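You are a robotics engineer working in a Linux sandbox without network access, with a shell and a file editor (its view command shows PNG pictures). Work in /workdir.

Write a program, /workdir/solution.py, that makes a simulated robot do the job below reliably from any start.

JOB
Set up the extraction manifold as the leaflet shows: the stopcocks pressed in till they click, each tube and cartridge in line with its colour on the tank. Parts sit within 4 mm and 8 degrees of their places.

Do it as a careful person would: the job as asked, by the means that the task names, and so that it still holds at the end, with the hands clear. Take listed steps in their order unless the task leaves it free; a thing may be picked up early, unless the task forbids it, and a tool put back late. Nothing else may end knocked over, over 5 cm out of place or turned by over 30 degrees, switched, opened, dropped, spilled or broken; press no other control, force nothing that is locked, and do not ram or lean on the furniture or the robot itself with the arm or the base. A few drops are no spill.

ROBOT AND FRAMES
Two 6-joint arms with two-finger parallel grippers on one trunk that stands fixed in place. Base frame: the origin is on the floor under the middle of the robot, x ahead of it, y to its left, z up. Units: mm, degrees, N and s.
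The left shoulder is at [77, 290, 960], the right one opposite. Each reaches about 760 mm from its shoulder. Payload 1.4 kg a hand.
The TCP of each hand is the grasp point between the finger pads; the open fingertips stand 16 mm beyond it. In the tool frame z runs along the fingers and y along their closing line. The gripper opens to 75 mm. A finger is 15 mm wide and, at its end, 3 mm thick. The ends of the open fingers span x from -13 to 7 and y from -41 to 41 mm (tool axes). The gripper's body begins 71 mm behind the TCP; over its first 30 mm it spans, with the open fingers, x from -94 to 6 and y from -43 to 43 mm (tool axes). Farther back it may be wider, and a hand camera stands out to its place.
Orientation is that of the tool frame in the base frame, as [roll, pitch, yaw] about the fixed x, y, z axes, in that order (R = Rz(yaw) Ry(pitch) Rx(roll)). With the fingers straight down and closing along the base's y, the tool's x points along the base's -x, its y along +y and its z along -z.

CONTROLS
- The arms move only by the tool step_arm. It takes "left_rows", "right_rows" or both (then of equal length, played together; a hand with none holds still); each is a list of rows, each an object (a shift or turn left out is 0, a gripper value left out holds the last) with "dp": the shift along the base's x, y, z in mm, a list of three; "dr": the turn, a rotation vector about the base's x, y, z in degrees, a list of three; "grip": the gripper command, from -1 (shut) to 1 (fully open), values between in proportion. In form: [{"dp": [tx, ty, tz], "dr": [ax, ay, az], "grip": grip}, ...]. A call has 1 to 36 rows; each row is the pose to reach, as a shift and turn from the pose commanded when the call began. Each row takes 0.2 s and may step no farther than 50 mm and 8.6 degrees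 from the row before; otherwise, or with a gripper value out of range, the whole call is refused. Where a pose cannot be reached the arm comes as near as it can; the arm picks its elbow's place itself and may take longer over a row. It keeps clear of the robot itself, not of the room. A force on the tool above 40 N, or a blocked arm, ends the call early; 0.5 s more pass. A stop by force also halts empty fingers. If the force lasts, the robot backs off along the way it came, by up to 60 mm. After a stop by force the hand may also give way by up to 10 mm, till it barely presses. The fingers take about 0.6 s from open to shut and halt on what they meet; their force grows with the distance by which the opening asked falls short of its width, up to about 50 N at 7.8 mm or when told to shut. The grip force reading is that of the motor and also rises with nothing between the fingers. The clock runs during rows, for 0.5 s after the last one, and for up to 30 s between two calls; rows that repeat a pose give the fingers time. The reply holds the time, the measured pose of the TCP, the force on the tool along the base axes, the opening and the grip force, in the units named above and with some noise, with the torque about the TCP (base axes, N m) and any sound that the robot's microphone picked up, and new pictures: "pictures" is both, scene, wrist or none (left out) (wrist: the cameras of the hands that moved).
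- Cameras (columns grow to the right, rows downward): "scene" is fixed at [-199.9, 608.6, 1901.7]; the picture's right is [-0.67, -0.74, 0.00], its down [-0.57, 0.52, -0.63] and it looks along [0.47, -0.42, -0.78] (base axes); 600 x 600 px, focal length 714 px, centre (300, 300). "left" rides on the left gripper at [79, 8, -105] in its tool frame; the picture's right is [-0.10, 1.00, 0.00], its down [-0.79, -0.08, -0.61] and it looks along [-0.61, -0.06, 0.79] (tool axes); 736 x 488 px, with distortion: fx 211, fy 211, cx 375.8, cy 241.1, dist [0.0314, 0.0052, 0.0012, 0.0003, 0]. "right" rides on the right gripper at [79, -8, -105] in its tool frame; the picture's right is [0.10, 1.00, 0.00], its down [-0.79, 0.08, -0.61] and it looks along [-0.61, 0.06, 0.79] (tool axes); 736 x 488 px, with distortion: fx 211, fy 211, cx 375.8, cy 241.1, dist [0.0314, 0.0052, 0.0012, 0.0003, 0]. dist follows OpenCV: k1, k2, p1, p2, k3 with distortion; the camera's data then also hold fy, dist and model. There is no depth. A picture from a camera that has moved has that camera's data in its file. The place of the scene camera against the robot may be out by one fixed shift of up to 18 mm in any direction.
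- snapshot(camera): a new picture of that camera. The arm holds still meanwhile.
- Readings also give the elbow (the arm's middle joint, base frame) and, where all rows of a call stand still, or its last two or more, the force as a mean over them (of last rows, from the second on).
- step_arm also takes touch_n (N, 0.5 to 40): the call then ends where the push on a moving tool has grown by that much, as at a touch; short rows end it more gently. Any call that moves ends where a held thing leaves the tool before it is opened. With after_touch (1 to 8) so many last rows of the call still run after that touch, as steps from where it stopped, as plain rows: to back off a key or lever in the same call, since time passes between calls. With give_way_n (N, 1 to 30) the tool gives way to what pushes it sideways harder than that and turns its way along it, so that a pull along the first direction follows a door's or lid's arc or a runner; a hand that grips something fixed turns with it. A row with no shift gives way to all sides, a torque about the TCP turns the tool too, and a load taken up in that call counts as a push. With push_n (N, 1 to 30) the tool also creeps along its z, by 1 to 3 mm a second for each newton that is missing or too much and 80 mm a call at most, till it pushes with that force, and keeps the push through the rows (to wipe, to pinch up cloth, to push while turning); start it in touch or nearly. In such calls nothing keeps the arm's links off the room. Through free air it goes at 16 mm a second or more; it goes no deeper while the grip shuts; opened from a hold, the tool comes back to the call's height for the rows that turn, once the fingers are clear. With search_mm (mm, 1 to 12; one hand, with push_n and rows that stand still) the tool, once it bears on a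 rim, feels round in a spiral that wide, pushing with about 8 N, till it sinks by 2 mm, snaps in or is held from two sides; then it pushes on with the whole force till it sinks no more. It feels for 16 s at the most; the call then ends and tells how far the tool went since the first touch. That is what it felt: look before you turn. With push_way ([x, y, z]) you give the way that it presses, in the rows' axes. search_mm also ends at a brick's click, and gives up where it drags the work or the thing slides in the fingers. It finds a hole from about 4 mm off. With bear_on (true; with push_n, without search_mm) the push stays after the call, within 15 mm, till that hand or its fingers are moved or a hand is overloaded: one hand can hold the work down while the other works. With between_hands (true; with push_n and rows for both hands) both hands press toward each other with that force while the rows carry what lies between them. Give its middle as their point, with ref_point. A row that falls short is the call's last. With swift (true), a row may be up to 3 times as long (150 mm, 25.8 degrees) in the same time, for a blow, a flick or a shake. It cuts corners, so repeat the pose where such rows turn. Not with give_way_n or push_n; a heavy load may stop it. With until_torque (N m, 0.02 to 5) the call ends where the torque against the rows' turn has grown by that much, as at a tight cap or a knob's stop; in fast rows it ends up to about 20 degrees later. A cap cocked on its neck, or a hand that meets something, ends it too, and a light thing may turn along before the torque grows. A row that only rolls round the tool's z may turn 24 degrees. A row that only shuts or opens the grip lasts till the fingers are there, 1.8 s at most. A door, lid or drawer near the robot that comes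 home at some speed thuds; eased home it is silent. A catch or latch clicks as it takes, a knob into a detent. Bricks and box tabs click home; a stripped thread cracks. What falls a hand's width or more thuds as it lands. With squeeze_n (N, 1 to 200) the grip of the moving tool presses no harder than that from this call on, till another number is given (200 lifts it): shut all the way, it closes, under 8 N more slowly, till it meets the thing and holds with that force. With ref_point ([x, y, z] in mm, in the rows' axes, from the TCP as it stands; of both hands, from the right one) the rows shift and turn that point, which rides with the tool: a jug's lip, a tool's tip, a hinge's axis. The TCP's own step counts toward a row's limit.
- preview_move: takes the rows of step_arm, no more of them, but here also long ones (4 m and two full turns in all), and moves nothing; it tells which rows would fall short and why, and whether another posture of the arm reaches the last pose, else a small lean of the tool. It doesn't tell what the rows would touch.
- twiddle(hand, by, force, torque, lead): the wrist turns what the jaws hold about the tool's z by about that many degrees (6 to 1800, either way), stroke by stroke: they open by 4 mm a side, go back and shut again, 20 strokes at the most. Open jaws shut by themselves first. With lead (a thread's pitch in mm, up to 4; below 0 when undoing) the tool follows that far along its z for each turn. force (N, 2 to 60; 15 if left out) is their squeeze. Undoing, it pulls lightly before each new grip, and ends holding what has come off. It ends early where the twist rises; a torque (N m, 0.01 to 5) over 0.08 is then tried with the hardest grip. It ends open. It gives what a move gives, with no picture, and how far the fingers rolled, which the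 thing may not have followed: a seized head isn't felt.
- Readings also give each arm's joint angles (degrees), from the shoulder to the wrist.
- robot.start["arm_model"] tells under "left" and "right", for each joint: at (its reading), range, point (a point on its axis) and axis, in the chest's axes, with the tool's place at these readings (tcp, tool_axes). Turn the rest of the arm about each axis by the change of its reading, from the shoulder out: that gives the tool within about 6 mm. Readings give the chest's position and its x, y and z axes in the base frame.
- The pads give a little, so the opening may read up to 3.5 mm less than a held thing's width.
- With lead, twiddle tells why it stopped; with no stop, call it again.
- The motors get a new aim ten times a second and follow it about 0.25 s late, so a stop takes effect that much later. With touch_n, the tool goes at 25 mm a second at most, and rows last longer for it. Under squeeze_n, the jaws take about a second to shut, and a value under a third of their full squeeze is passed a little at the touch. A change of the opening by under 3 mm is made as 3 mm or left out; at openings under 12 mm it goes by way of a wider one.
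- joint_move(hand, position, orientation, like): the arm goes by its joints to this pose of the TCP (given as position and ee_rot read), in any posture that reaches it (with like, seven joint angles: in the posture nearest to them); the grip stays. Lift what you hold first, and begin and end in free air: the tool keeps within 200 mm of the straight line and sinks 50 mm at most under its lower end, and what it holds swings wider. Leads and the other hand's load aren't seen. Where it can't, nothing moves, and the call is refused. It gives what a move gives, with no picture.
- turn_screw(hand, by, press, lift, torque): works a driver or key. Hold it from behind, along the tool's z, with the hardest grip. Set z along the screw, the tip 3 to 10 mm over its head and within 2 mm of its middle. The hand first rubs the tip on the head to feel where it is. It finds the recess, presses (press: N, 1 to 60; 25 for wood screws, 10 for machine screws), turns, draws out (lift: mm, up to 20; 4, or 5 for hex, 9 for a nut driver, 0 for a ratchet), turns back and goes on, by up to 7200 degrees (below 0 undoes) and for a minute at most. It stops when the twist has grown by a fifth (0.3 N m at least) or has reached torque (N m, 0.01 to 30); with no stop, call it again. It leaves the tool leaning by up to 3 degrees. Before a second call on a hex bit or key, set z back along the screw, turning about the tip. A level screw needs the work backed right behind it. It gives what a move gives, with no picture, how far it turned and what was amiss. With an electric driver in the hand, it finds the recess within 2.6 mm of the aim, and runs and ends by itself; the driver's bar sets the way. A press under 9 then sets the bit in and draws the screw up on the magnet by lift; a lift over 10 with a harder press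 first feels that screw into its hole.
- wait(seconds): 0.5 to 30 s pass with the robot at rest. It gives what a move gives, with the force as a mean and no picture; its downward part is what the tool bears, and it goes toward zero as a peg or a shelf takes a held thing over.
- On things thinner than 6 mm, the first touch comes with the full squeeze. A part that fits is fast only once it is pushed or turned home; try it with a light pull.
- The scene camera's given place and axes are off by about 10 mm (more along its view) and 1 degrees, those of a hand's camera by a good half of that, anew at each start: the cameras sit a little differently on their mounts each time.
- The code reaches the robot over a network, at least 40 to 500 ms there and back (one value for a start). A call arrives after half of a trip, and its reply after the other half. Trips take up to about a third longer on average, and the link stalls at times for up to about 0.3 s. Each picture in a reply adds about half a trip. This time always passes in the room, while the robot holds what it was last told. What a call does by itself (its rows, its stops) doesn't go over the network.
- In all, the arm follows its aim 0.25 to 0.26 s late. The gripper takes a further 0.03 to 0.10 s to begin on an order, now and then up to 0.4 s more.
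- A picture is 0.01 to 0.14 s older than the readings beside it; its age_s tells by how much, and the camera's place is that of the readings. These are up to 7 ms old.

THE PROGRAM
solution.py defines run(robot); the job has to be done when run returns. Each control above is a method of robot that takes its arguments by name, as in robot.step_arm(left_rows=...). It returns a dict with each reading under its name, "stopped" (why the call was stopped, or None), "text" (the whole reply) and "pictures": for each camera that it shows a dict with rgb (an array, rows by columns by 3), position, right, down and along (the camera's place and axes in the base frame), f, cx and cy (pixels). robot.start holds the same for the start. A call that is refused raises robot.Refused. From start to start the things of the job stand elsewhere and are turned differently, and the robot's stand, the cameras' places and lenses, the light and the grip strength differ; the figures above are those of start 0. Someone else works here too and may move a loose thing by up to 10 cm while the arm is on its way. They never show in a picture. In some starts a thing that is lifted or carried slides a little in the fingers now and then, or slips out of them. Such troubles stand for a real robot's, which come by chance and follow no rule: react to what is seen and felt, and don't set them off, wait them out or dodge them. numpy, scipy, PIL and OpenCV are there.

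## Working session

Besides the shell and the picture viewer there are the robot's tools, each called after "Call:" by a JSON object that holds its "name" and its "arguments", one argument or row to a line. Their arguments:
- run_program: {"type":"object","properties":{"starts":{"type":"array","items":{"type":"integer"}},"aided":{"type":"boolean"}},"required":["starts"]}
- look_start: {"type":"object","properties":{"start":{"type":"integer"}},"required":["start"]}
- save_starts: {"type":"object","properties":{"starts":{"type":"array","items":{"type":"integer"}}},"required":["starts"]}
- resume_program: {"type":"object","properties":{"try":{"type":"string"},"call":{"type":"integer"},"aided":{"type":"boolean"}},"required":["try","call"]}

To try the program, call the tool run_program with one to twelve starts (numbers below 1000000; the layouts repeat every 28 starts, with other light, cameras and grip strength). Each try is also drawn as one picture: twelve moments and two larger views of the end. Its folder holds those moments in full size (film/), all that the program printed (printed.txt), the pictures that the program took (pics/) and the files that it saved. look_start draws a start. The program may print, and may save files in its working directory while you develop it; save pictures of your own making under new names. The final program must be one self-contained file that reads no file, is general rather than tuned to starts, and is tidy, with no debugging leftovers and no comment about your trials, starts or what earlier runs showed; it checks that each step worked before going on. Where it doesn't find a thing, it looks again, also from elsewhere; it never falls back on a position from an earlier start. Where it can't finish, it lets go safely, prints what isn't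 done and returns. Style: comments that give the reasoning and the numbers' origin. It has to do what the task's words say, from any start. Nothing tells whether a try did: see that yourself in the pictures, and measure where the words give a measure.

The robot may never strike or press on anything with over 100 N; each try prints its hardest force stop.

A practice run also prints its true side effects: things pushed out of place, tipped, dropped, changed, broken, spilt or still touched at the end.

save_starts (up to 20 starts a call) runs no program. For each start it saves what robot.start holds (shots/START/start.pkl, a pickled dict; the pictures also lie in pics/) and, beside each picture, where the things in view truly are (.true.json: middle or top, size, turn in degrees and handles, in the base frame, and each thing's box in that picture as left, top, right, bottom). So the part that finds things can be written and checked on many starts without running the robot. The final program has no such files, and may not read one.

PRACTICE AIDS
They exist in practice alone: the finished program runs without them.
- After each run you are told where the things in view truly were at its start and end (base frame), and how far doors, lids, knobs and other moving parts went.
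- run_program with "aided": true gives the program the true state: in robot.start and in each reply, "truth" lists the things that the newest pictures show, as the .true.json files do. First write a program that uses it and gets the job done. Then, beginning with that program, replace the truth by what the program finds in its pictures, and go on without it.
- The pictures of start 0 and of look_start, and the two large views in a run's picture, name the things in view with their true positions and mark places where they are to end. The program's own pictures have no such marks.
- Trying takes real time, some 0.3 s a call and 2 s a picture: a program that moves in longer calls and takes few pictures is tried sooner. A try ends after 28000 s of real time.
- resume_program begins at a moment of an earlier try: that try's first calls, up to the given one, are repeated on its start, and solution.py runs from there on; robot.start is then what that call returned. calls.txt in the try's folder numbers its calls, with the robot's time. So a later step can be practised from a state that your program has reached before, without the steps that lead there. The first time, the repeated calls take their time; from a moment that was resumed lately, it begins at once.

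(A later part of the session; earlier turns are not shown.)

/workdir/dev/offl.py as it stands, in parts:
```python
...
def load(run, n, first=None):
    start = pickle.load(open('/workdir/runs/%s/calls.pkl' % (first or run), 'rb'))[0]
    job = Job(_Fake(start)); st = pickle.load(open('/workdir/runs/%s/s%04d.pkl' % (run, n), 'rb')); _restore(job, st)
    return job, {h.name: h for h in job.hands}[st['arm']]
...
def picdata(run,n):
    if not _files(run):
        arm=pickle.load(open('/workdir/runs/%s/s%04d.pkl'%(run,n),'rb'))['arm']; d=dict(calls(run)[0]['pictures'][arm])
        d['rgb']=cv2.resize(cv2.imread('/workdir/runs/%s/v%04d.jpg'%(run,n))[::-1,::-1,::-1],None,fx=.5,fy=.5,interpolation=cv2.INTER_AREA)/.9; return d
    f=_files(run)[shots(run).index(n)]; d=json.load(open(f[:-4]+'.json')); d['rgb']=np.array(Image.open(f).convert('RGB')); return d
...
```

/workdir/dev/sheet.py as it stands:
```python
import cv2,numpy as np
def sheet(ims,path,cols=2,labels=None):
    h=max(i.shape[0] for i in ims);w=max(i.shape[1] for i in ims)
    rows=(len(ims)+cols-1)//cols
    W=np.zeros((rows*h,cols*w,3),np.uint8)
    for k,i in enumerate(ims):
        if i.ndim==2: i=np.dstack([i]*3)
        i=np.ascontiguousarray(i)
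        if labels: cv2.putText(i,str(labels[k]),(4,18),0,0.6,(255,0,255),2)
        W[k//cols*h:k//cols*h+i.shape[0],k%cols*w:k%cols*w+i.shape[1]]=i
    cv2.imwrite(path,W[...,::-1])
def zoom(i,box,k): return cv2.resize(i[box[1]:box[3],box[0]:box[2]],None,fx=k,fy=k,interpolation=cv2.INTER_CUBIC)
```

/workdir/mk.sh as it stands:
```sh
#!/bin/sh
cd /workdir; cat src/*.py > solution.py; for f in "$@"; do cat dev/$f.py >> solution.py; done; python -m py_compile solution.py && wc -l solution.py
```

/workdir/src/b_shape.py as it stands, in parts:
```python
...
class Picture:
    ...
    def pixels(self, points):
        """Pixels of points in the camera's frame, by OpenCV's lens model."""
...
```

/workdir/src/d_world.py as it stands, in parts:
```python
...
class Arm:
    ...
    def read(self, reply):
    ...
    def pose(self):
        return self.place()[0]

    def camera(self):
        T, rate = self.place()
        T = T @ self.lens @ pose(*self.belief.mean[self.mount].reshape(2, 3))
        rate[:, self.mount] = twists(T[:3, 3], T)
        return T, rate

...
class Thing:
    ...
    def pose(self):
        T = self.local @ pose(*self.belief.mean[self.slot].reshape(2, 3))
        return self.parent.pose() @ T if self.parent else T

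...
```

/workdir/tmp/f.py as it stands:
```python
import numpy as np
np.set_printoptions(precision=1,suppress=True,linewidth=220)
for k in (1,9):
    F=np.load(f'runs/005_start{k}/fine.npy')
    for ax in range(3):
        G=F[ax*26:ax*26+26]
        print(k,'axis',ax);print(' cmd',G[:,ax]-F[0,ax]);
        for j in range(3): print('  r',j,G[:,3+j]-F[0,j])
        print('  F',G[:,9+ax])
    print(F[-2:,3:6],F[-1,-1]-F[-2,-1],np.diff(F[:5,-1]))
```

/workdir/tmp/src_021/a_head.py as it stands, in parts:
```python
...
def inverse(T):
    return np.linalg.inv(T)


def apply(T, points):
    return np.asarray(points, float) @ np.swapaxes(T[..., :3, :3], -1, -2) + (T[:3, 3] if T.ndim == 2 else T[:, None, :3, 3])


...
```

```bash
cd /workdir; cat dev/offl.py dev/ed.py dev/t30.py dev/t31.py dev/t19.py; ls runs/022_start0 runs/022_start0/pics | head -40
```

```text
"""Offline helpers: from offl import *"""
import sys, os, glob, json, pickle, time
_src = "".join(open(f).read() for f in sorted(glob.glob('/workdir/src/*.py'))) + open('/workdir/dev/resume.py').read()
exec(compile(_src, 'all', 'exec'))
np.set_printoptions(precision=2, suppress=True, linewidth=200)
class _Fake:
    def __init__(s, start): s.start = start
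def load(run, n, first=None):
    start = pickle.load(open('/workdir/runs/%s/calls.pkl' % (first or run), 'rb'))[0]
    job = Job(_Fake(start)); st = pickle.load(open('/workdir/runs/%s/s%04d.pkl' % (run, n), 'rb')); _restore(job, st)
    return job, {h.name: h for h in job.hands}[st['arm']]
def ht(T): return int(round(heading_of(T[:3, 2]))), int(round(np.degrees(np.arccos(-T[2, 2]))))
from PIL import Image
import functools
@functools.lru_cache(None)
def _files(run):
    f=[f for f in glob.glob('/workdir/runs/%s/pics/*.png'%run) if not os.path.basename(f).startswith('000_')]
    f.sort(key=lambda f:int(os.path.basename(f).split('_')[0])); return f
@functools.lru_cache(None)
def shots(run): return sorted(int(os.path.basename(f)[1:5]) for f in glob.glob('/workdir/runs/%s/s[0-9]*.pkl'%run))
def picdata(run,n):
    if not _files(run):
        arm=pickle.load(open('/workdir/runs/%s/s%04d.pkl'%(run,n),'rb'))['arm']; d=dict(calls(run)[0]['pictures'][arm])
        d['rgb']=cv2.resize(cv2.imread('/workdir/runs/%s/v%04d.jpg'%(run,n))[::-1,::-1,::-1],None,fx=.5,fy=.5,interpolation=cv2.INTER_AREA)/.9; return d
    f=_files(run)[shots(run).index(n)]; d=json.load(open(f[:-4]+'.json')); d['rgb']=np.array(Image.open(f).convert('RGB')); return d
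_calls={}
def calls(run):
    if run not in _calls: _calls[run]=pickle.load(open('/workdir/runs/%s/calls.pkl'%run,'rb'))
    return _calls[run]
def feed(job,run,n):
    """sets both hands' readings from call n (1-based) of the run, without fading twice"""
    rep=calls(run)[1][n-1][2]
    for h in job.hands: h.read(rep); h.fingers.shape=finger_shape(h.width)
def overlay(job,arm,pic,k=2):
    W=job.world; im=cv2.resize((pic.rgb * 0.9).clip(0, 255).astype(np.uint8),None,fx=k,fy=k,interpolation=cv2.INTER_CUBIC)
    for p in W.outlines(arm.camera()[0],pic,[t for t in W.things if t.known()])[2]:
        cv2.circle(im,tuple(int(round(a)) for a in (p+.5)*k-.5),1,(255,0,255),-1)
    return im[::-1,::-1].copy()
def names(sh): 
    by={}
    for t,v in sh.items(): by.setdefault(t.name[:5]+('B' if 'board' in t.name else ''),[]).append(v)
    return ' '.join('%s %.2f'%(n,np.median(v)) for n,v in by.items())
def sub(f,a,b,n=1):
    f='/workdir/'+f; s=open(f).read(); assert s.count(a)>=1,(f,a); assert n==0 or s.count(a)==1,('many',a); open(f,'w').write(s.replace(a,b))
def cut(f,a,b,new):
    """replace from the start of a up to (not including) b"""
    f='/workdir/'+f; s=open(f).read(); i=s.index(a); j=len(s) if b is None else s.index(b,i+1); open(f,'w').write(s[:i]+new+s[j:])
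from offl import *
from sheet import sheet
ims=[];lab=[]
for a in sys.argv[1:]:
    r,n=a.split(':'); d=picdata('021_start'+r if r.isdigit() else r,int(n)); ims.append(np.ascontiguousarray(d['rgb'][::-1,::-1])); lab.append(a)
sheet(ims,'/workdir/tmp/s0.png',2,lab)
from offl import *
from sheet import sheet
ims=[];lab=[]
box=[int(v) for v in sys.argv[1].split(',')]; k=float(sys.argv[2])
for a in sys.argv[3:]:
    r,n=a.split(':'); r='021_start'+r if r.isdigit() else r
    im=cv2.imread('/workdir/runs/%s/v%04d.jpg'%(r,int(n)))[2*box[1]:2*box[3],2*box[0]:2*box[2],::-1]
    ims.append(cv2.resize(im,None,fx=k/2,fy=k/2,interpolation=cv2.INTER_AREA if k<2 else cv2.INTER_CUBIC)); lab.append(a)
sheet(ims,'/workdir/tmp/s0.png',max(1,1600//ims[0].shape[1]),lab)
from lay import *
def sim(n,shift=(0,0,0),show=True):
    job,cols=layout(n,shift); out=[]
    for name,parts in (('tube',job.tubes),('cartridge',job.cartridges)):
        for k,i in enumerate(cols[name]): parts[i].votes[0,k//2]=1
    for k in range(6): job.tank.votes[k,k//2]=1
    job.survey=job.inspect=lambda:None
    def set_in(parts,seat):
        parts=job.candidates(parts,seat)
        if not job.flaw(parts[0]): return
        part,h,g,spin=job.plan(parts,seat)
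        ob=job.world.obstacles(part,*job.hands); P=np.array([part.pose()@spin@g,raised(seat.pose()@g,part.fall)])
        room=clearance(P,h.skin(part.girth+6),ob,7).min(); top=TABLE+TANK_RIM+15
        s=h.slack(np.array([raised(P[0],45),raised(seat.pose()@g,seat.entry+10),raised(P[0],max(0,top-part.pose()[2,3])),raised(seat.pose()@g,max(0,top-seat.pose()[2,3]))]))
        out.append('%s%s%s%d,%d r%.0f s%.0f%s%s'%(part.name[0],(job.world.things.index(part)-9)%6 if part.small else '',h.name[0].upper(),*ht(g),room,s[:2].min(),'/%.0f'%s[2:].min() if s[2:].min()<min(16,s[:2].min()-5) else '',' f%d'%part.fall if part.fall else ''))
        part.put(seat.base,seat.local,[.1]*6); part.clicked=True
    job.set_in=set_in
    try: job.assemble()
    except Setback as e: out.append('FAIL')
    print('%2d'%n,' | '.join(out[i] for i in (0,1,2,6,8,9,10,13,14,15,16) if i<len(out)),out[-1] if len(out)<20 else '',flush=True)
if __name__=='__main__':
    for n in map(int,sys.argv[1:]): t=time.time(); sim(n)
    print('%.0fs'%(time.time()-t))
runs/022_start0:
calls.pkl
calls.txt
film
film.png
log.txt
pics
printed.txt
s0002.pkl
s0003.pkl
s0005.pkl
s0007.pkl
s0009.pkl
s0012.pkl
s0013.pkl
s0015.pkl
s0017.pkl
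s0019.pkl
s0022.pkl
s0026.pkl
s0029.pkl
s0031.pkl
solution.py
v0003.jpg
v0005.jpg
v0007.jpg
v0009.jpg
v0013.jpg
v0015.jpg
v0017.jpg
v0019.jpg
v0022.jpg
v0026.jpg
v0029.jpg
v0031.jpg

runs/022_start0/pics:
000_left.json
000_left.png
000_right.json
```

```bash
cd /workdir; sed -i '/robot.snapshot/d' dev/ex10.py; ./mk.sh debug ex10; cat dev/lay.py | head -40
```

```text
1644 solution.py
from offl import *
from offl import _Fake
def truth(n):
    seen={}
    for cam in ('scene','left','right'):
        for t in json.load(open('/workdir/shots/%d/pics/000_%s.true.json'%(n,cam)))['things']: seen[(t['name'],tuple(t['centre']))]=t
    return list(seen.values())
def layout(n,shift=(0,0,0)):
    start=pickle.load(open('/workdir/shots/%d/start.pkl'%n,'rb')); job=Job(_Fake(start)); T=truth(n)
    by=lambda name:[t for t in T if name in t['name']]
    def put(th,xy,z,yaw,off=(0,0)):
        th.put(None,pose(shift)@pose((xy[0],xy[1],z),yaw*Z)@pose((*off,0)),[.1]*6); th.found=True
    t=by('tank')[0]; put(job.tank,t['centre'],TABLE,t['yaw'],(-11,12.5))
    t=by('rack')[0]; put(job.rack,t['centre'],TABLE+MAT,t['yaw'])
    t=by('lid')[0]; put(job.lid,t['centre'],TABLE+MAT,t['yaw'])
    cols={}
    for name,board,parts in (('tube',job.tube_board,job.tubes),('cartridge',job.cartridge_board,job.cartridges)):
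        ts=by(name)
        if len(ts)!=6: print('only',len(ts),name,n)
        c=np.array([t['centre'] for t in ts]); put(board,(c.max(0)+c.min(0))/2,TABLE,ts[0]['yaw'])
        cols[name]=[int(np.argmin([norm(p.pose()[:2,3]-np.array(t['centre'][:2])) for p in parts])) for t in ts]
    return job,cols
if __name__=='__main__':
    for n in range(28):
        job,cols=layout(n); print(n,*[(t.pose()[:2,3].round().astype(int).tolist(),int(round(heading_of(t.pose()[:3,0])))) for t in (job.tank,job.rack,job.lid,job.tube_board,job.cartridge_board)],cols)
```

Call:
{"name": "run_program", "arguments": {
  "starts": [0,1,2,3,4,5,6,7,8,9],
  "aided": true
}}

```text
start 0: the program ran to its end; ended at 209 s after 103 calls; force stops 0; side effects: none; picture: runs/023_start0/film.png
truly, at the start (base frame, mm): manifold tank middle [533.0, 38.0, 802.0], turned -81.0 degrees; manifold rack middle [570.0, -256.0, 803.0], turned -84.0 degrees; manifold lid middle [428.0, 374.0, 780.0], turned -95.0 degrees; collection tube middle [548.0, 304.0, 798.0], turned -95.0 degrees; collection tube middle [557.0, 424.0, 798.0], turned -95.0 degrees; collection tube middle [560.0, 464.0, 798.0], turned -95.0 degrees; collection tube middle [551.0, 344.0, 798.0], turned -95.0 degrees; collection tube middle [544.0, 264.0, 798.0], turned -95.0 degrees; collection tube middle [554.0, 384.0, 798.0], turned -95.0 degrees; extraction cartridge middle [459.0, -247.0, 785.0], turned -84.0 degrees; extraction cartridge middle [471.0, -367.0, 785.0], turned -84.0 degrees; extraction cartridge middle [463.0, -287.0, 785.0], turned -84.0 degrees; extraction cartridge middle [450.0, -168.0, 785.0], turned -84.0 degrees; extraction cartridge middle [454.0, -208.0, 785.0], turned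 -84.0 degrees; extraction cartridge middle [467.0, -327.0, 785.0], turned -84.0 degrees; stopcock middle [382.0, -175.0, 768.0], turned -84.0 degrees
truly, at the end (base frame, mm): manifold tank middle [533.0, 38.0, 802.0], turned -81.0 degrees; manifold rack middle [570.0, -256.0, 803.0], turned -84.0 degrees; manifold lid middle [428.0, 374.0, 780.0], turned -95.0 degrees; collection tube middle [548.0, 304.0, 798.0], turned -95.0 degrees; collection tube middle [557.0, 424.0, 798.0], turned -95.0 degrees; collection tube middle [513.0, 345.0, 756.0], turned -167.0 degrees; collection tube middle [551.0, 344.0, 798.0], turned -95.0 degrees; collection tube middle [544.0, 264.0, 798.0], turned -95.0 degrees; collection tube middle [554.0, 384.0, 798.0], turned -95.0 degrees; extraction cartridge middle [459.0, -247.0, 785.0], turned -84.0 degrees; extraction cartridge middle [471.0, -367.0, 785.0], turned -84.0 degrees; extraction cartridge middle [463.0, -287.0, 785.0], turned -84.0 degrees; extraction cartridge middle [499.0, -107.0, 748.0], turned -68.0 degrees; extraction cartridge middle [454.0, -208.0, 785.0], turned -84.0 degrees; extraction cartridge middle [467.0, -327.0, 785.0], turned -84.0 degrees; stopcock middle [389.0, -93.0, 745.0], turned -115.0 degrees
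real 258

start 1: the program ran to its end; ended at 196 s after 101 calls; force stops 0; side effects: none; picture: runs/023_start1/film.png
truly, at the start (base frame, mm): manifold tank middle [529.0, 29.0, 802.0], turned -89.0 degrees; manifold rack middle [554.0, -263.0, 803.0], turned -88.0 degrees; manifold lid middle [416.0, 339.0, 780.0], turned -83.0 degrees; collection tube middle [547.0, 295.0, 798.0], turned -83.0 degrees; collection tube middle [532.0, 414.0, 798.0], turned -83.0 degrees; collection tube middle [527.0, 454.0, 798.0], turned -83.0 degrees; collection tube middle [542.0, 335.0, 798.0], turned -83.0 degrees; collection tube middle [552.0, 255.0, 798.0], turned -83.0 degrees; collection tube middle [537.0, 374.0, 798.0], turned -83.0 degrees; extraction cartridge middle [444.0, -246.0, 785.0], turned -88.0 degrees; extraction cartridge middle [447.0, -366.0, 785.0], turned -88.0 degrees; extraction cartridge middle [445.0, -286.0, 785.0], turned -88.0 degrees; extraction cartridge middle [442.0, -166.0, 785.0], turned -88.0 degrees; extraction cartridge middle [443.0, -206.0, 785.0], turned -88.0 degrees; extraction cartridge middle [446.0, -326.0, 785.0], turned -88.0 degrees; stopcock middle [373.0, -168.0, 768.0], turned -88.0 degrees
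truly, at the end (base frame, mm): manifold tank middle [529.0, 29.0, 802.0], turned -89.0 degrees; manifold rack middle [560.0, -263.0, 803.0], turned -90.0 degrees; manifold lid middle [416.0, 339.0, 780.0], turned -83.0 degrees; collection tube middle [494.0, 207.0, 756.0], turned -7.0 degrees; collection tube middle [532.0, 414.0, 798.0], turned -83.0 degrees; collection tube middle [527.0, 454.0, 798.0], turned -83.0 degrees; collection tube middle [542.0, 335.0, 798.0], turned -83.0 degrees; collection tube middle [552.0, 255.0, 798.0], turned -85.0 degrees; collection tube middle [537.0, 374.0, 798.0], turned -83.0 degrees; extraction cartridge middle [452.0, -241.0, 785.0], turned -93.0 degrees; extraction cartridge middle [451.0, -361.0, 785.0], turned -91.0 degrees; extraction cartridge middle [476.0, -148.0, 756.0], turned -176.0 degrees; extraction cartridge middle [451.0, -163.0, 786.0], turned -93.0 degrees; extraction cartridge middle [452.0, -202.0, 785.0], turned -95.0 degrees; extraction cartridge middle [451.0, -321.0, 785.0], turned -91.0 degrees; stopcock middle [387.0, -179.0, 771.0], turned -97.0 degrees
real 307

start 2: the program ran to its end; ended at 248 s after 109 calls; force stops 0; side effects: none; picture: runs/023_start2/film.png
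truly, at the start (base frame, mm): manifold tank middle [549.0, 67.0, 802.0], turned -92.0 degrees; manifold rack middle [551.0, -272.0, 803.0], turned -94.0 degrees; manifold lid middle [433.0, 365.0, 780.0], turned -91.0 degrees; collection tube middle [557.0, 303.0, 798.0], turned -91.0 degrees; collection tube middle [559.0, 423.0, 798.0], turned -91.0 degrees; collection tube middle [559.0, 463.0, 798.0], turned -91.0 degrees; collection tube middle [558.0, 343.0, 798.0], turned -91.0 degrees; collection tube middle [557.0, 263.0, 798.0], turned -91.0 degrees; collection tube middle [558.0, 383.0, 798.0], turned -91.0 degrees; extraction cartridge middle [443.0, -244.0, 785.0], turned -94.0 degrees; extraction cartridge middle [435.0, -364.0, 785.0], turned -94.0 degrees; extraction cartridge middle [440.0, -284.0, 785.0], turned -94.0 degrees; extraction cartridge middle [448.0, -164.0, 785.0], turned -94.0 degrees; extraction cartridge middle [446.0, -204.0, 785.0], turned -94.0 degrees; extraction cartridge middle [437.0, -324.0, 785.0], turned -94.0 degrees; stopcock middle [380.0, -159.0, 768.0], turned -94.0 degrees
truly, at the end (base frame, mm): manifold tank middle [549.0, 67.0, 802.0], turned -92.0 degrees; manifold rack middle [551.0, -272.0, 803.0], turned -94.0 degrees; manifold lid middle [433.0, 365.0, 780.0], turned -91.0 degrees; collection tube middle [557.0, 303.0, 798.0], turned -91.0 degrees; collection tube middle [557.0, 320.0, 838.0], turned -91.0 degrees; collection tube middle [559.0, 463.0, 798.0], turned -91.0 degrees; collection tube middle [558.0, 343.0, 798.0], turned -91.0 degrees; collection tube middle [557.0, 263.0, 798.0], turned -91.0 degrees; collection tube middle [558.0, 383.0, 798.0], turned -91.0 degrees; extraction cartridge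 middle [443.0, -244.0, 785.0], turned -94.0 degrees; extraction cartridge middle [435.0, -364.0, 785.0], turned -94.0 degrees; extraction cartridge middle [440.0, -284.0, 785.0], turned -94.0 degrees; extraction cartridge middle [449.0, -164.0, 785.0], turned -94.0 degrees; extraction cartridge middle [446.0, -204.0, 785.0], turned -94.0 degrees; extraction cartridge middle [489.0, -175.0, 756.0], turned -9.0 degrees; stopcock middle [377.0, -199.0, 768.0], turned -94.0 degrees
real 297

start 3: the program ran to its end; ended at 180 s after 99 calls; force stops 0; side effects: none; picture: runs/023_start3/film.png
truly, at the start (base frame, mm): manifold tank middle [535.0, 50.0, 802.0], turned -96.0 degrees; manifold rack middle [550.0, -246.0, 803.0], turned -91.0 degrees; manifold lid middle [409.0, 365.0, 780.0], turned -89.0 degrees; collection tube middle [535.0, 307.0, 798.0], turned -89.0 degrees; collection tube middle [533.0, 427.0, 798.0], turned -89.0 degrees; collection tube middle [533.0, 467.0, 798.0], turned -89.0 degrees; collection tube middle [535.0, 347.0, 798.0], turned -89.0 degrees; collection tube middle [536.0, 267.0, 798.0], turned -89.0 degrees; collection tube middle [534.0, 387.0, 798.0], turned -89.0 degrees; extraction cartridge middle [440.0, -225.0, 785.0], turned -91.0 degrees; extraction cartridge middle [439.0, -345.0, 785.0], turned -91.0 degrees; extraction cartridge middle [440.0, -265.0, 785.0], turned -91.0 degrees; extraction cartridge middle [441.0, -145.0, 785.0], turned -91.0 degrees; extraction cartridge middle [441.0, -185.0, 785.0], turned -91.0 degrees; extraction cartridge middle [440.0, -305.0, 785.0], turned -91.0 degrees; stopcock middle [372.0, -144.0, 768.0], turned -91.0 degrees
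truly, at the end (base frame, mm): manifold tank middle [535.0, 50.0, 802.0], turned -96.0 degrees; manifold rack middle [550.0, -246.0, 803.0], turned -91.0 degrees; manifold lid middle [409.0, 365.0, 780.0], turned -89.0 degrees; collection tube middle [535.0, 306.0, 798.0], turned -88.0 degrees; collection tube middle [580.0, 344.0, 748.0], turned 179.0 degrees; collection tube middle [533.0, 467.0, 798.0], turned -89.0 degrees; collection tube middle [534.0, 348.0, 798.0], turned -88.0 degrees; collection tube middle [536.0, 267.0, 798.0], turned -89.0 degrees; collection tube middle [534.0, 387.0, 798.0], turned -89.0 degrees; extraction cartridge middle [441.0, -225.0, 785.0], turned -91.0 degrees; extraction cartridge middle [439.0, -345.0, 785.0], turned -91.0 degrees; extraction cartridge middle [440.0, -265.0, 785.0], turned -91.0 degrees; extraction cartridge middle [441.0, -145.0, 785.0], turned -91.0 degrees; extraction cartridge middle [441.0, -185.0, 785.0], turned -91.0 degrees; extraction cartridge middle [504.0, -158.0, 756.0], turned -172.0 degrees; stopcock middle [367.0, -101.0, 745.0], turned -108.0 degrees
real 249

start 4: the program ran to its end; ended at 179 s after 96 calls; force stops 0; side effects: spe cock0 on the floor; picture: runs/023_start4/film.png
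truly, at the start (base frame, mm): manifold tank middle [505.0, 6.0, 802.0], turned -81.0 degrees; manifold rack middle [615.0, -305.0, 803.0], turned -82.0 degrees; manifold lid middle [467.0, 332.0, 780.0], turned -96.0 degrees; collection tube middle [585.0, 259.0, 798.0], turned -96.0 degrees; collection tube middle [598.0, 378.0, 798.0], turned -96.0 degrees; collection tube middle [602.0, 418.0, 798.0], turned -96.0 degrees; collection tube middle [589.0, 299.0, 798.0], turned -96.0 degrees; collection tube middle [581.0, 219.0, 798.0], turned -96.0 degrees; collection tube middle [593.0, 338.0, 798.0], turned -96.0 degrees; extraction cartridge middle [504.0, -300.0, 785.0], turned -82.0 degrees; extraction cartridge middle [520.0, -419.0, 785.0], turned -82.0 degrees; extraction cartridge middle [509.0, -340.0, 785.0], turned -82.0 degrees; extraction cartridge middle [493.0, -221.0, 785.0], turned -82.0 degrees; extraction cartridge middle [498.0, -261.0, 785.0], turned -82.0 degrees; extraction cartridge middle [515.0, -380.0, 785.0], turned -82.0 degrees; stopcock middle [424.0, -231.0, 768.0], turned -82.0 degrees
truly, at the end (base frame, mm): manifold tank middle [505.0, 6.0, 802.0], turned -81.0 degrees; manifold rack middle [615.0, -305.0, 803.0], turned -82.0 degrees; manifold lid middle [467.0, 332.0, 780.0], turned -96.0 degrees; collection tube middle [585.0, 259.0, 798.0], turned -96.0 degrees; collection tube middle [597.0, 377.0, 798.0], turned -127.0 degrees; collection tube middle [602.0, 418.0, 798.0], turned -96.0 degrees; collection tube middle [589.0, 299.0, 798.0], turned -96.0 degrees; collection tube middle [581.0, 219.0, 798.0], turned -96.0 degrees; collection tube middle [593.0, 338.0, 798.0], turned -96.0 degrees; extraction cartridge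 middle [504.0, -300.0, 785.0], turned -82.0 degrees; extraction cartridge middle [520.0, -419.0, 785.0], turned -82.0 degrees; extraction cartridge middle [520.0, -209.0, 756.0], turned 178.0 degrees; extraction cartridge middle [492.0, -221.0, 785.0], turned -82.0 degrees; extraction cartridge middle [498.0, -261.0, 785.0], turned -82.0 degrees; extraction cartridge middle [515.0, -380.0, 785.0], turned -82.0 degrees; stopcock middle [430.0, -270.0, 768.0], turned -82.0 degrees
real 245

start 5: the program ran to its end; ended at 223 s after 101 calls; force stops 0; side effects: none; picture: runs/023_start5/film.png
truly, at the start (base frame, mm): manifold tank middle [513.0, 28.0, 802.0], turned -77.0 degrees; manifold rack middle [566.0, -269.0, 803.0], turned -95.0 degrees; manifold lid middle [421.0, 387.0, 780.0], turned -99.0 degrees; collection tube middle [536.0, 309.0, 798.0], turned -99.0 degrees; collection tube middle [554.0, 427.0, 798.0], turned -99.0 degrees; collection tube middle [560.0, 467.0, 798.0], turned -99.0 degrees; collection tube middle [542.0, 348.0, 798.0], turned -99.0 degrees; collection tube middle [530.0, 269.0, 798.0], turned -99.0 degrees; collection tube middle [548.0, 388.0, 798.0], turned -99.0 degrees; extraction cartridge middle [458.0, -239.0, 785.0], turned -95.0 degrees; extraction cartridge middle [447.0, -359.0, 785.0], turned -95.0 degrees; extraction cartridge middle [455.0, -279.0, 785.0], turned -95.0 degrees; extraction cartridge middle [466.0, -159.0, 785.0], turned -95.0 degrees; extraction cartridge middle [462.0, -199.0, 785.0], turned -95.0 degrees; extraction cartridge middle [451.0, -319.0, 785.0], turned -95.0 degrees; stopcock middle [397.0, -153.0, 768.0], turned -95.0 degrees
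truly, at the end (base frame, mm): manifold tank middle [513.0, 28.0, 802.0], turned -77.0 degrees; manifold rack middle [566.0, -269.0, 803.0], turned -95.0 degrees; manifold lid middle [421.0, 387.0, 780.0], turned -99.0 degrees; collection tube middle [536.0, 309.0, 798.0], turned -99.0 degrees; collection tube middle [554.0, 427.0, 798.0], turned -99.0 degrees; collection tube middle [640.0, 340.0, 748.0], turned 174.0 degrees; collection tube middle [542.0, 348.0, 798.0], turned -99.0 degrees; collection tube middle [530.0, 269.0, 798.0], turned -99.0 degrees; collection tube middle [547.0, 387.0, 798.0], turned -95.0 degrees; extraction cartridge middle [458.0, -239.0, 785.0], turned -95.0 degrees; extraction cartridge middle [447.0, -359.0, 785.0], turned -95.0 degrees; extraction cartridge middle [455.0, -279.0, 785.0], turned -95.0 degrees; extraction cartridge middle [466.0, -159.0, 785.0], turned -95.0 degrees; extraction cartridge middle [461.0, -200.0, 786.0], turned -95.0 degrees; extraction cartridge middle [434.0, -180.0, 785.0], turned -80.0 degrees; stopcock middle [428.0, -101.0, 745.0], turned -43.0 degrees
real 278

start 6: the program ran to its end; ended at 185 s after 98 calls; force stops 0; side effects: none; picture: runs/023_start6/film.png
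truly, at the start (base frame, mm): manifold tank middle [557.0, 50.0, 802.0], turned -94.0 degrees; manifold rack middle [574.0, -281.0, 803.0], turned -91.0 degrees; manifold lid middle [414.0, 354.0, 780.0], turned -88.0 degrees; collection tube middle [540.0, 297.0, 798.0], turned -88.0 degrees; collection tube middle [537.0, 417.0, 798.0], turned -88.0 degrees; collection tube middle [536.0, 457.0, 798.0], turned -88.0 degrees; collection tube middle [539.0, 337.0, 798.0], turned -88.0 degrees; collection tube middle [542.0, 257.0, 798.0], turned -88.0 degrees; collection tube middle [538.0, 377.0, 798.0], turned -88.0 degrees; extraction cartridge middle [465.0, -259.0, 785.0], turned -91.0 degrees; extraction cartridge middle [462.0, -379.0, 785.0], turned -91.0 degrees; extraction cartridge middle [464.0, -299.0, 785.0], turned -91.0 degrees; extraction cartridge middle [467.0, -179.0, 785.0], turned -91.0 degrees; extraction cartridge middle [466.0, -219.0, 785.0], turned -91.0 degrees; extraction cartridge middle [463.0, -339.0, 785.0], turned -91.0 degrees; stopcock middle [398.0, -177.0, 768.0], turned -91.0 degrees
truly, at the end (base frame, mm): manifold tank middle [557.0, 50.0, 802.0], turned -94.0 degrees; manifold rack middle [574.0, -281.0, 803.0], turned -91.0 degrees; manifold lid middle [414.0, 354.0, 780.0], turned -88.0 degrees; collection tube middle [540.0, 297.0, 798.0], turned -88.0 degrees; collection tube middle [537.0, 417.0, 798.0], turned -88.0 degrees; collection tube middle [536.0, 457.0, 798.0], turned -88.0 degrees; collection tube middle [539.0, 337.0, 798.0], turned -88.0 degrees; collection tube middle [548.0, 203.0, 796.0], turned -89.0 degrees; collection tube middle [538.0, 377.0, 798.0], turned -88.0 degrees; extraction cartridge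 middle [521.0, -189.0, 766.0], turned -90.0 degrees; extraction cartridge middle [462.0, -379.0, 785.0], turned -91.0 degrees; extraction cartridge middle [464.0, -299.0, 785.0], turned -91.0 degrees; extraction cartridge middle [467.0, -179.0, 785.0], turned -91.0 degrees; extraction cartridge middle [466.0, -219.0, 785.0], turned -91.0 degrees; extraction cartridge middle [463.0, -339.0, 785.0], turned -91.0 degrees; stopcock middle [325.0, -214.0, 745.0], turned 102.0 degrees
real 243

start 7: the program ran to its end; ended at 204 s after 96 calls; force stops 0; side effects: none; picture: runs/023_start7/film.png
truly, at the start (base frame, mm): manifold tank middle [541.0, 49.0, 802.0], turned -84.0 degrees; manifold rack middle [562.0, -284.0, 803.0], turned -91.0 degrees; manifold lid middle [404.0, 364.0, 780.0], turned -90.0 degrees; collection tube middle [529.0, 304.0, 798.0], turned -90.0 degrees; collection tube middle [529.0, 424.0, 798.0], turned -90.0 degrees; collection tube middle [529.0, 464.0, 798.0], turned -90.0 degrees; collection tube middle [529.0, 344.0, 798.0], turned -90.0 degrees; collection tube middle [530.0, 264.0, 798.0], turned -90.0 degrees; collection tube middle [529.0, 384.0, 798.0], turned -90.0 degrees; extraction cartridge middle [453.0, -262.0, 785.0], turned -91.0 degrees; extraction cartridge middle [450.0, -382.0, 785.0], turned -91.0 degrees; extraction cartridge middle [452.0, -302.0, 785.0], turned -91.0 degrees; extraction cartridge middle [455.0, -182.0, 785.0], turned -91.0 degrees; extraction cartridge middle [454.0, -222.0, 785.0], turned -91.0 degrees; extraction cartridge middle [451.0, -342.0, 785.0], turned -91.0 degrees; stopcock middle [386.0, -180.0, 768.0], turned -91.0 degrees
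truly, at the end (base frame, mm): manifold tank middle [541.0, 49.0, 802.0], turned -84.0 degrees; manifold rack middle [562.0, -284.0, 803.0], turned -91.0 degrees; manifold lid middle [404.0, 364.0, 780.0], turned -90.0 degrees; collection tube middle [529.0, 304.0, 798.0], turned -90.0 degrees; collection tube middle [529.0, 424.0, 798.0], turned -90.0 degrees; collection tube middle [529.0, 464.0, 798.0], turned -90.0 degrees; collection tube middle [529.0, 344.0, 798.0], turned -90.0 degrees; collection tube middle [525.0, 221.0, 777.0], turned -154.0 degrees; collection tube middle [529.0, 384.0, 798.0], turned -90.0 degrees; extraction cartridge middle [453.0, -262.0, 785.0], turned -91.0 degrees; extraction cartridge middle [450.0, -382.0, 785.0], turned -91.0 degrees; extraction cartridge middle [452.0, -302.0, 785.0], turned -91.0 degrees; extraction cartridge middle [465.0, -53.0, 748.0], turned 36.0 degrees; extraction cartridge middle [454.0, -222.0, 785.0], turned -91.0 degrees; extraction cartridge middle [451.0, -342.0, 785.0], turned -91.0 degrees; stopcock middle [390.0, -77.0, 745.0], turned 89.0 degrees
real 252

start 8: the program ran to its end; ended at 213 s after 104 calls; force stops 0; side effects: none; picture: runs/023_start8/film.png
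truly, at the start (base frame, mm): manifold tank middle [535.0, 53.0, 802.0], turned -84.0 degrees; manifold rack middle [554.0, -281.0, 803.0], turned -100.0 degrees; manifold lid middle [402.0, 383.0, 780.0], turned -101.0 degrees; collection tube middle [513.0, 300.0, 798.0], turned -101.0 degrees; collection tube middle [537.0, 418.0, 798.0], turned -101.0 degrees; collection tube middle [545.0, 457.0, 798.0], turned -101.0 degrees; collection tube middle [521.0, 339.0, 798.0], turned -101.0 degrees; collection tube middle [505.0, 261.0, 798.0], turned -101.0 degrees; collection tube middle [529.0, 378.0, 798.0], turned -101.0 degrees; extraction cartridge middle [449.0, -242.0, 785.0], turned -100.0 degrees; extraction cartridge middle [428.0, -360.0, 785.0], turned -100.0 degrees; extraction cartridge middle [442.0, -282.0, 785.0], turned -100.0 degrees; extraction cartridge middle [463.0, -163.0, 785.0], turned -100.0 degrees; extraction cartridge middle [456.0, -203.0, 785.0], turned -100.0 degrees; extraction cartridge middle [435.0, -321.0, 785.0], turned -100.0 degrees; stopcock middle [395.0, -151.0, 768.0], turned -100.0 degrees
truly, at the end (base frame, mm): manifold tank middle [535.0, 53.0, 802.0], turned -84.0 degrees; manifold rack middle [554.0, -281.0, 803.0], turned -100.0 degrees; manifold lid middle [402.0, 383.0, 780.0], turned -101.0 degrees; collection tube middle [513.0, 300.0, 798.0], turned -101.0 degrees; collection tube middle [618.0, 361.0, 748.0], turned -102.0 degrees; collection tube middle [545.0, 457.0, 798.0], turned -101.0 degrees; collection tube middle [521.0, 339.0, 798.0], turned -101.0 degrees; collection tube middle [505.0, 261.0, 798.0], turned -101.0 degrees; collection tube middle [529.0, 378.0, 798.0], turned -101.0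 degrees; extraction cartridge middle [449.0, -242.0, 785.0], turned -100.0 degrees; extraction cartridge middle [390.0, -306.0, 777.0], turned 72.0 degrees; extraction cartridge middle [442.0, -281.0, 785.0], turned -100.0 degrees; extraction cartridge middle [463.0, -163.0, 785.0], turned -100.0 degrees; extraction cartridge middle [456.0, -203.0, 785.0], turned -100.0 degrees; extraction cartridge middle [435.0, -321.0, 785.0], turned -100.0 degrees; stopcock middle [388.0, -191.0, 768.0], turned -100.0 degrees
real 261

start 9: the program ran to its end; ended at 169 s after 78 calls; force stops 0; side effects: none; picture: runs/023_start9/film.png
truly, at the start (base frame, mm): manifold tank middle [535.0, 48.0, 802.0], turned -109.0 degrees; manifold rack middle [539.0, -271.0, 803.0], turned -88.0 degrees; manifold lid middle [425.0, 361.0, 780.0], turned -88.0 degrees; collection tube middle [553.0, 306.0, 798.0], turned -88.0 degrees; collection tube middle [548.0, 426.0, 798.0], turned -88.0 degrees; collection tube middle [547.0, 466.0, 798.0], turned -88.0 degrees; collection tube middle [551.0, 346.0, 798.0], turned -88.0 degrees; collection tube middle [554.0, 266.0, 798.0], turned -88.0 degrees; collection tube middle [550.0, 386.0, 798.0], turned -88.0 degrees; extraction cartridge middle [429.0, -255.0, 785.0], turned -88.0 degrees; extraction cartridge middle [433.0, -375.0, 785.0], turned -88.0 degrees; extraction cartridge middle [430.0, -295.0, 785.0], turned -88.0 degrees; extraction cartridge middle [426.0, -175.0, 785.0], turned -88.0 degrees; extraction cartridge middle [427.0, -215.0, 785.0], turned -88.0 degrees; extraction cartridge middle [432.0, -335.0, 785.0], turned -88.0 degrees; stopcock middle [357.0, -178.0, 768.0], turned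 -88.0 degrees
truly, at the end (base frame, mm): manifold tank middle [535.0, 48.0, 802.0], turned -109.0 degrees; manifold rack middle [539.0, -271.0, 803.0], turned -88.0 degrees; manifold lid middle [425.0, 361.0, 780.0], turned -88.0 degrees; collection tube middle [553.0, 306.0, 798.0], turned -88.0 degrees; collection tube middle [599.0, 182.0, 748.0], turned -113.0 degrees; collection tube middle [547.0, 466.0, 798.0], turned -88.0 degrees; collection tube middle [551.0, 346.0, 798.0], turned -88.0 degrees; collection tube middle [554.0, 266.0, 798.0], turned -88.0 degrees; collection tube middle [550.0, 386.0, 798.0], turned -88.0 degrees; extraction cartridge middle [428.0, -256.0, 785.0], turned -88.0 degrees; extraction cartridge middle [433.0, -375.0, 785.0], turned -88.0 degrees; extraction cartridge middle [490.0, -233.0, 756.0], turned 14.0 degrees; extraction cartridge middle [426.0, -175.0, 785.0], turned -88.0 degrees; extraction cartridge middle [427.0, -214.0, 786.0], turned -88.0 degrees; extraction cartridge middle [432.0, -335.0, 785.0], turned -88.0 degrees; stopcock middle [357.0, -178.0, 768.0], turned -88.0 degrees
25 Setback the rack is not where it should be
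real 215
```

```bash
cd /workdir/dev; export OMP_NUM_THREADS=1 OPENBLAS_NUM_THREADS=1; cat > t36.py <<'EOF'
"""crops round the fallen parts in experiment 023: t36.py kind start..."""
from offl import *
from sheet import sheet
TRUE={0:dict(s=(389,-93,745),c=(499,-107,748),t=(513,345,756)),1:dict(s=(387,-179,771),c=(476,-148,756),t=(494,207,756)),2:dict(s=None,c=(489,-175,756),t=(557,320,838)),
3:dict(s=(367,-101,745),c=(504,-158,756),t=(580,344,748)),4:dict(s=None,c=(520,-209,756),t=(597,377,798)),5:dict(s=(428,-101,745),c=(434,-180,785),t=(640,340,748)),
6:dict(s=(325,-214,745),c=(521,-189,766),t=(548,203,796)),7:dict(s=(390,-77,745),c=(465,-53,748),t=(525,221,777)),8:dict(s=None,c=(390,-306,777),t=(618,361,748)),9:dict(s=None,c=(490,-233,756),t=(599,182,748))}
def drops(s):
    run='023_start%d'%s; out={}; L=open('/workdir/runs/%s/log.txt'%run).read().split('\n'); cur=None
    for l in L:
        w=l.split()
        if '* dropped' in l: cur=w[3][0]; out[cur]=dict(n=int(w[0]),index=int(w[4]),looks=[])
        elif cur and len(w)>1 and w[1]=='look': out[cur]['looks'].append(int(w[0]))
        elif cur and ('* pick' in l): out[cur]['looks']=out[cur]['looks'][:-3]; cur=None
    return run,out
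if __name__=='__main__':
    kind=sys.argv[1]; ims=[]; lab=[]
    for s in map(int,sys.argv[2:]):
        run,d=drops(s)
        if kind not in d: continue
        for n in (d[kind]['looks']+[None]*6)[:6]:
            if n is None: ims.append(np.zeros((260,260,3),np.uint8)); lab.append(''); continue
            job,arm=load(run,n); data=picdata(run,n); pic=Picture(data)
            p=TRUE[s][kind] or job.world.things[d[kind]['index']].pose()[:3,3]*(1,1,0)+750*Z
            c=pic.pixels(apply(inverse(arm.camera()[0]),np.array(p,float))); h=(40 if kind=='s' else 65) if TRUE[s][kind] else 130
            im=cv2.getRectSubPix(data['rgb'],(2*h,2*h),tuple(map(float,c)))[::-1,::-1]
            ims.append(cv2.resize(im,(260,260),interpolation=cv2.INTER_CUBIC)); lab.append('%d:%d'%(s,n))
    sheet(ims,'/workdir/tmp/s0.png',6,lab)
EOF
python t36.py s 0 1 2 3 6 8
```

```text
(no output)
```

View /workdir/tmp/s0.png

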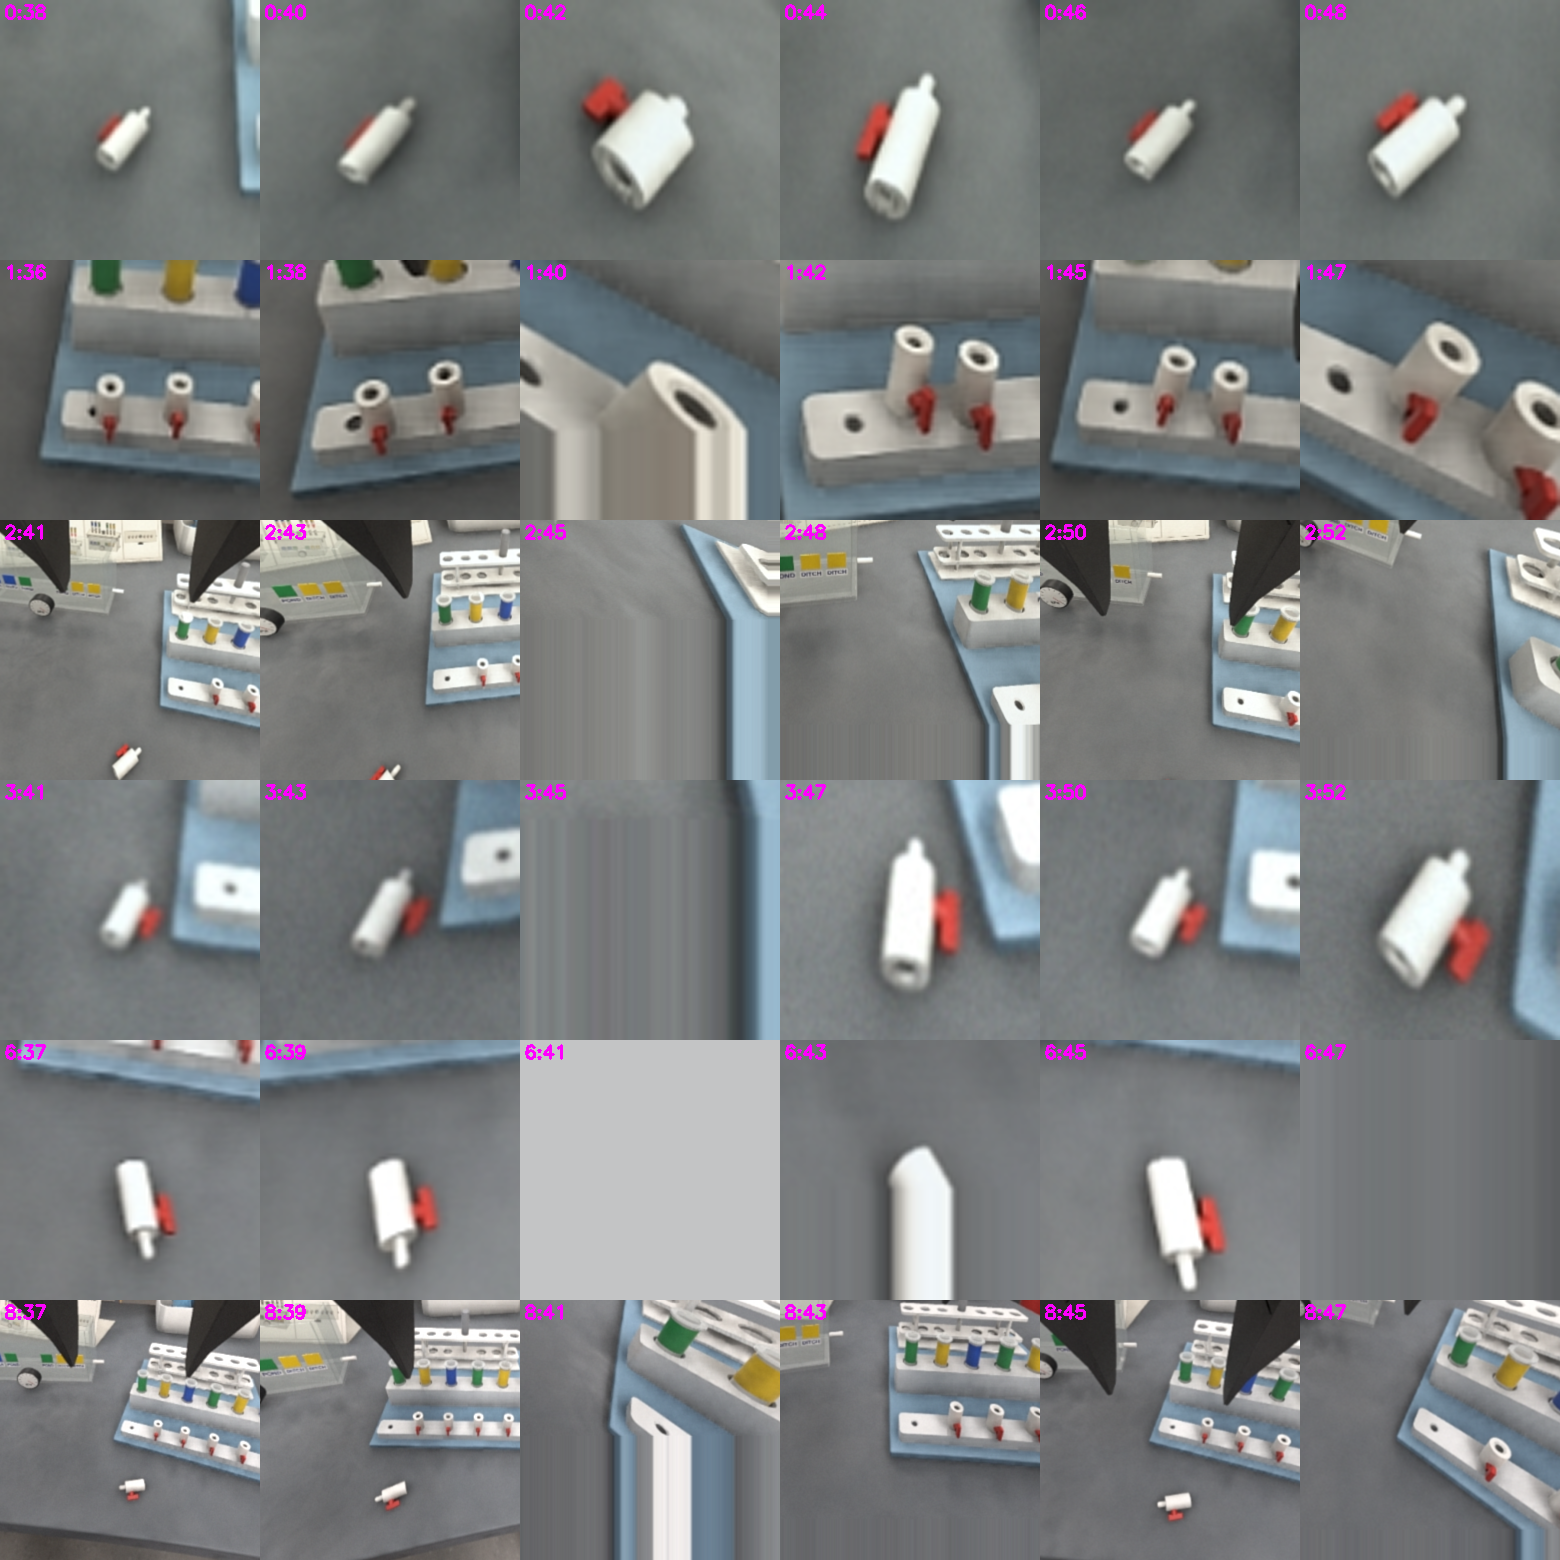

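```bash
cd /workdir/dev; export OMP_NUM_THREADS=1 OPENBLAS_NUM_THREADS=1; python t36.py c 0 1 3 6 7 8; cp ../tmp/s0.png ../tmp/s1.png; python t36.py t 0 1 2 3 6 9
```

```text
(no output)
```

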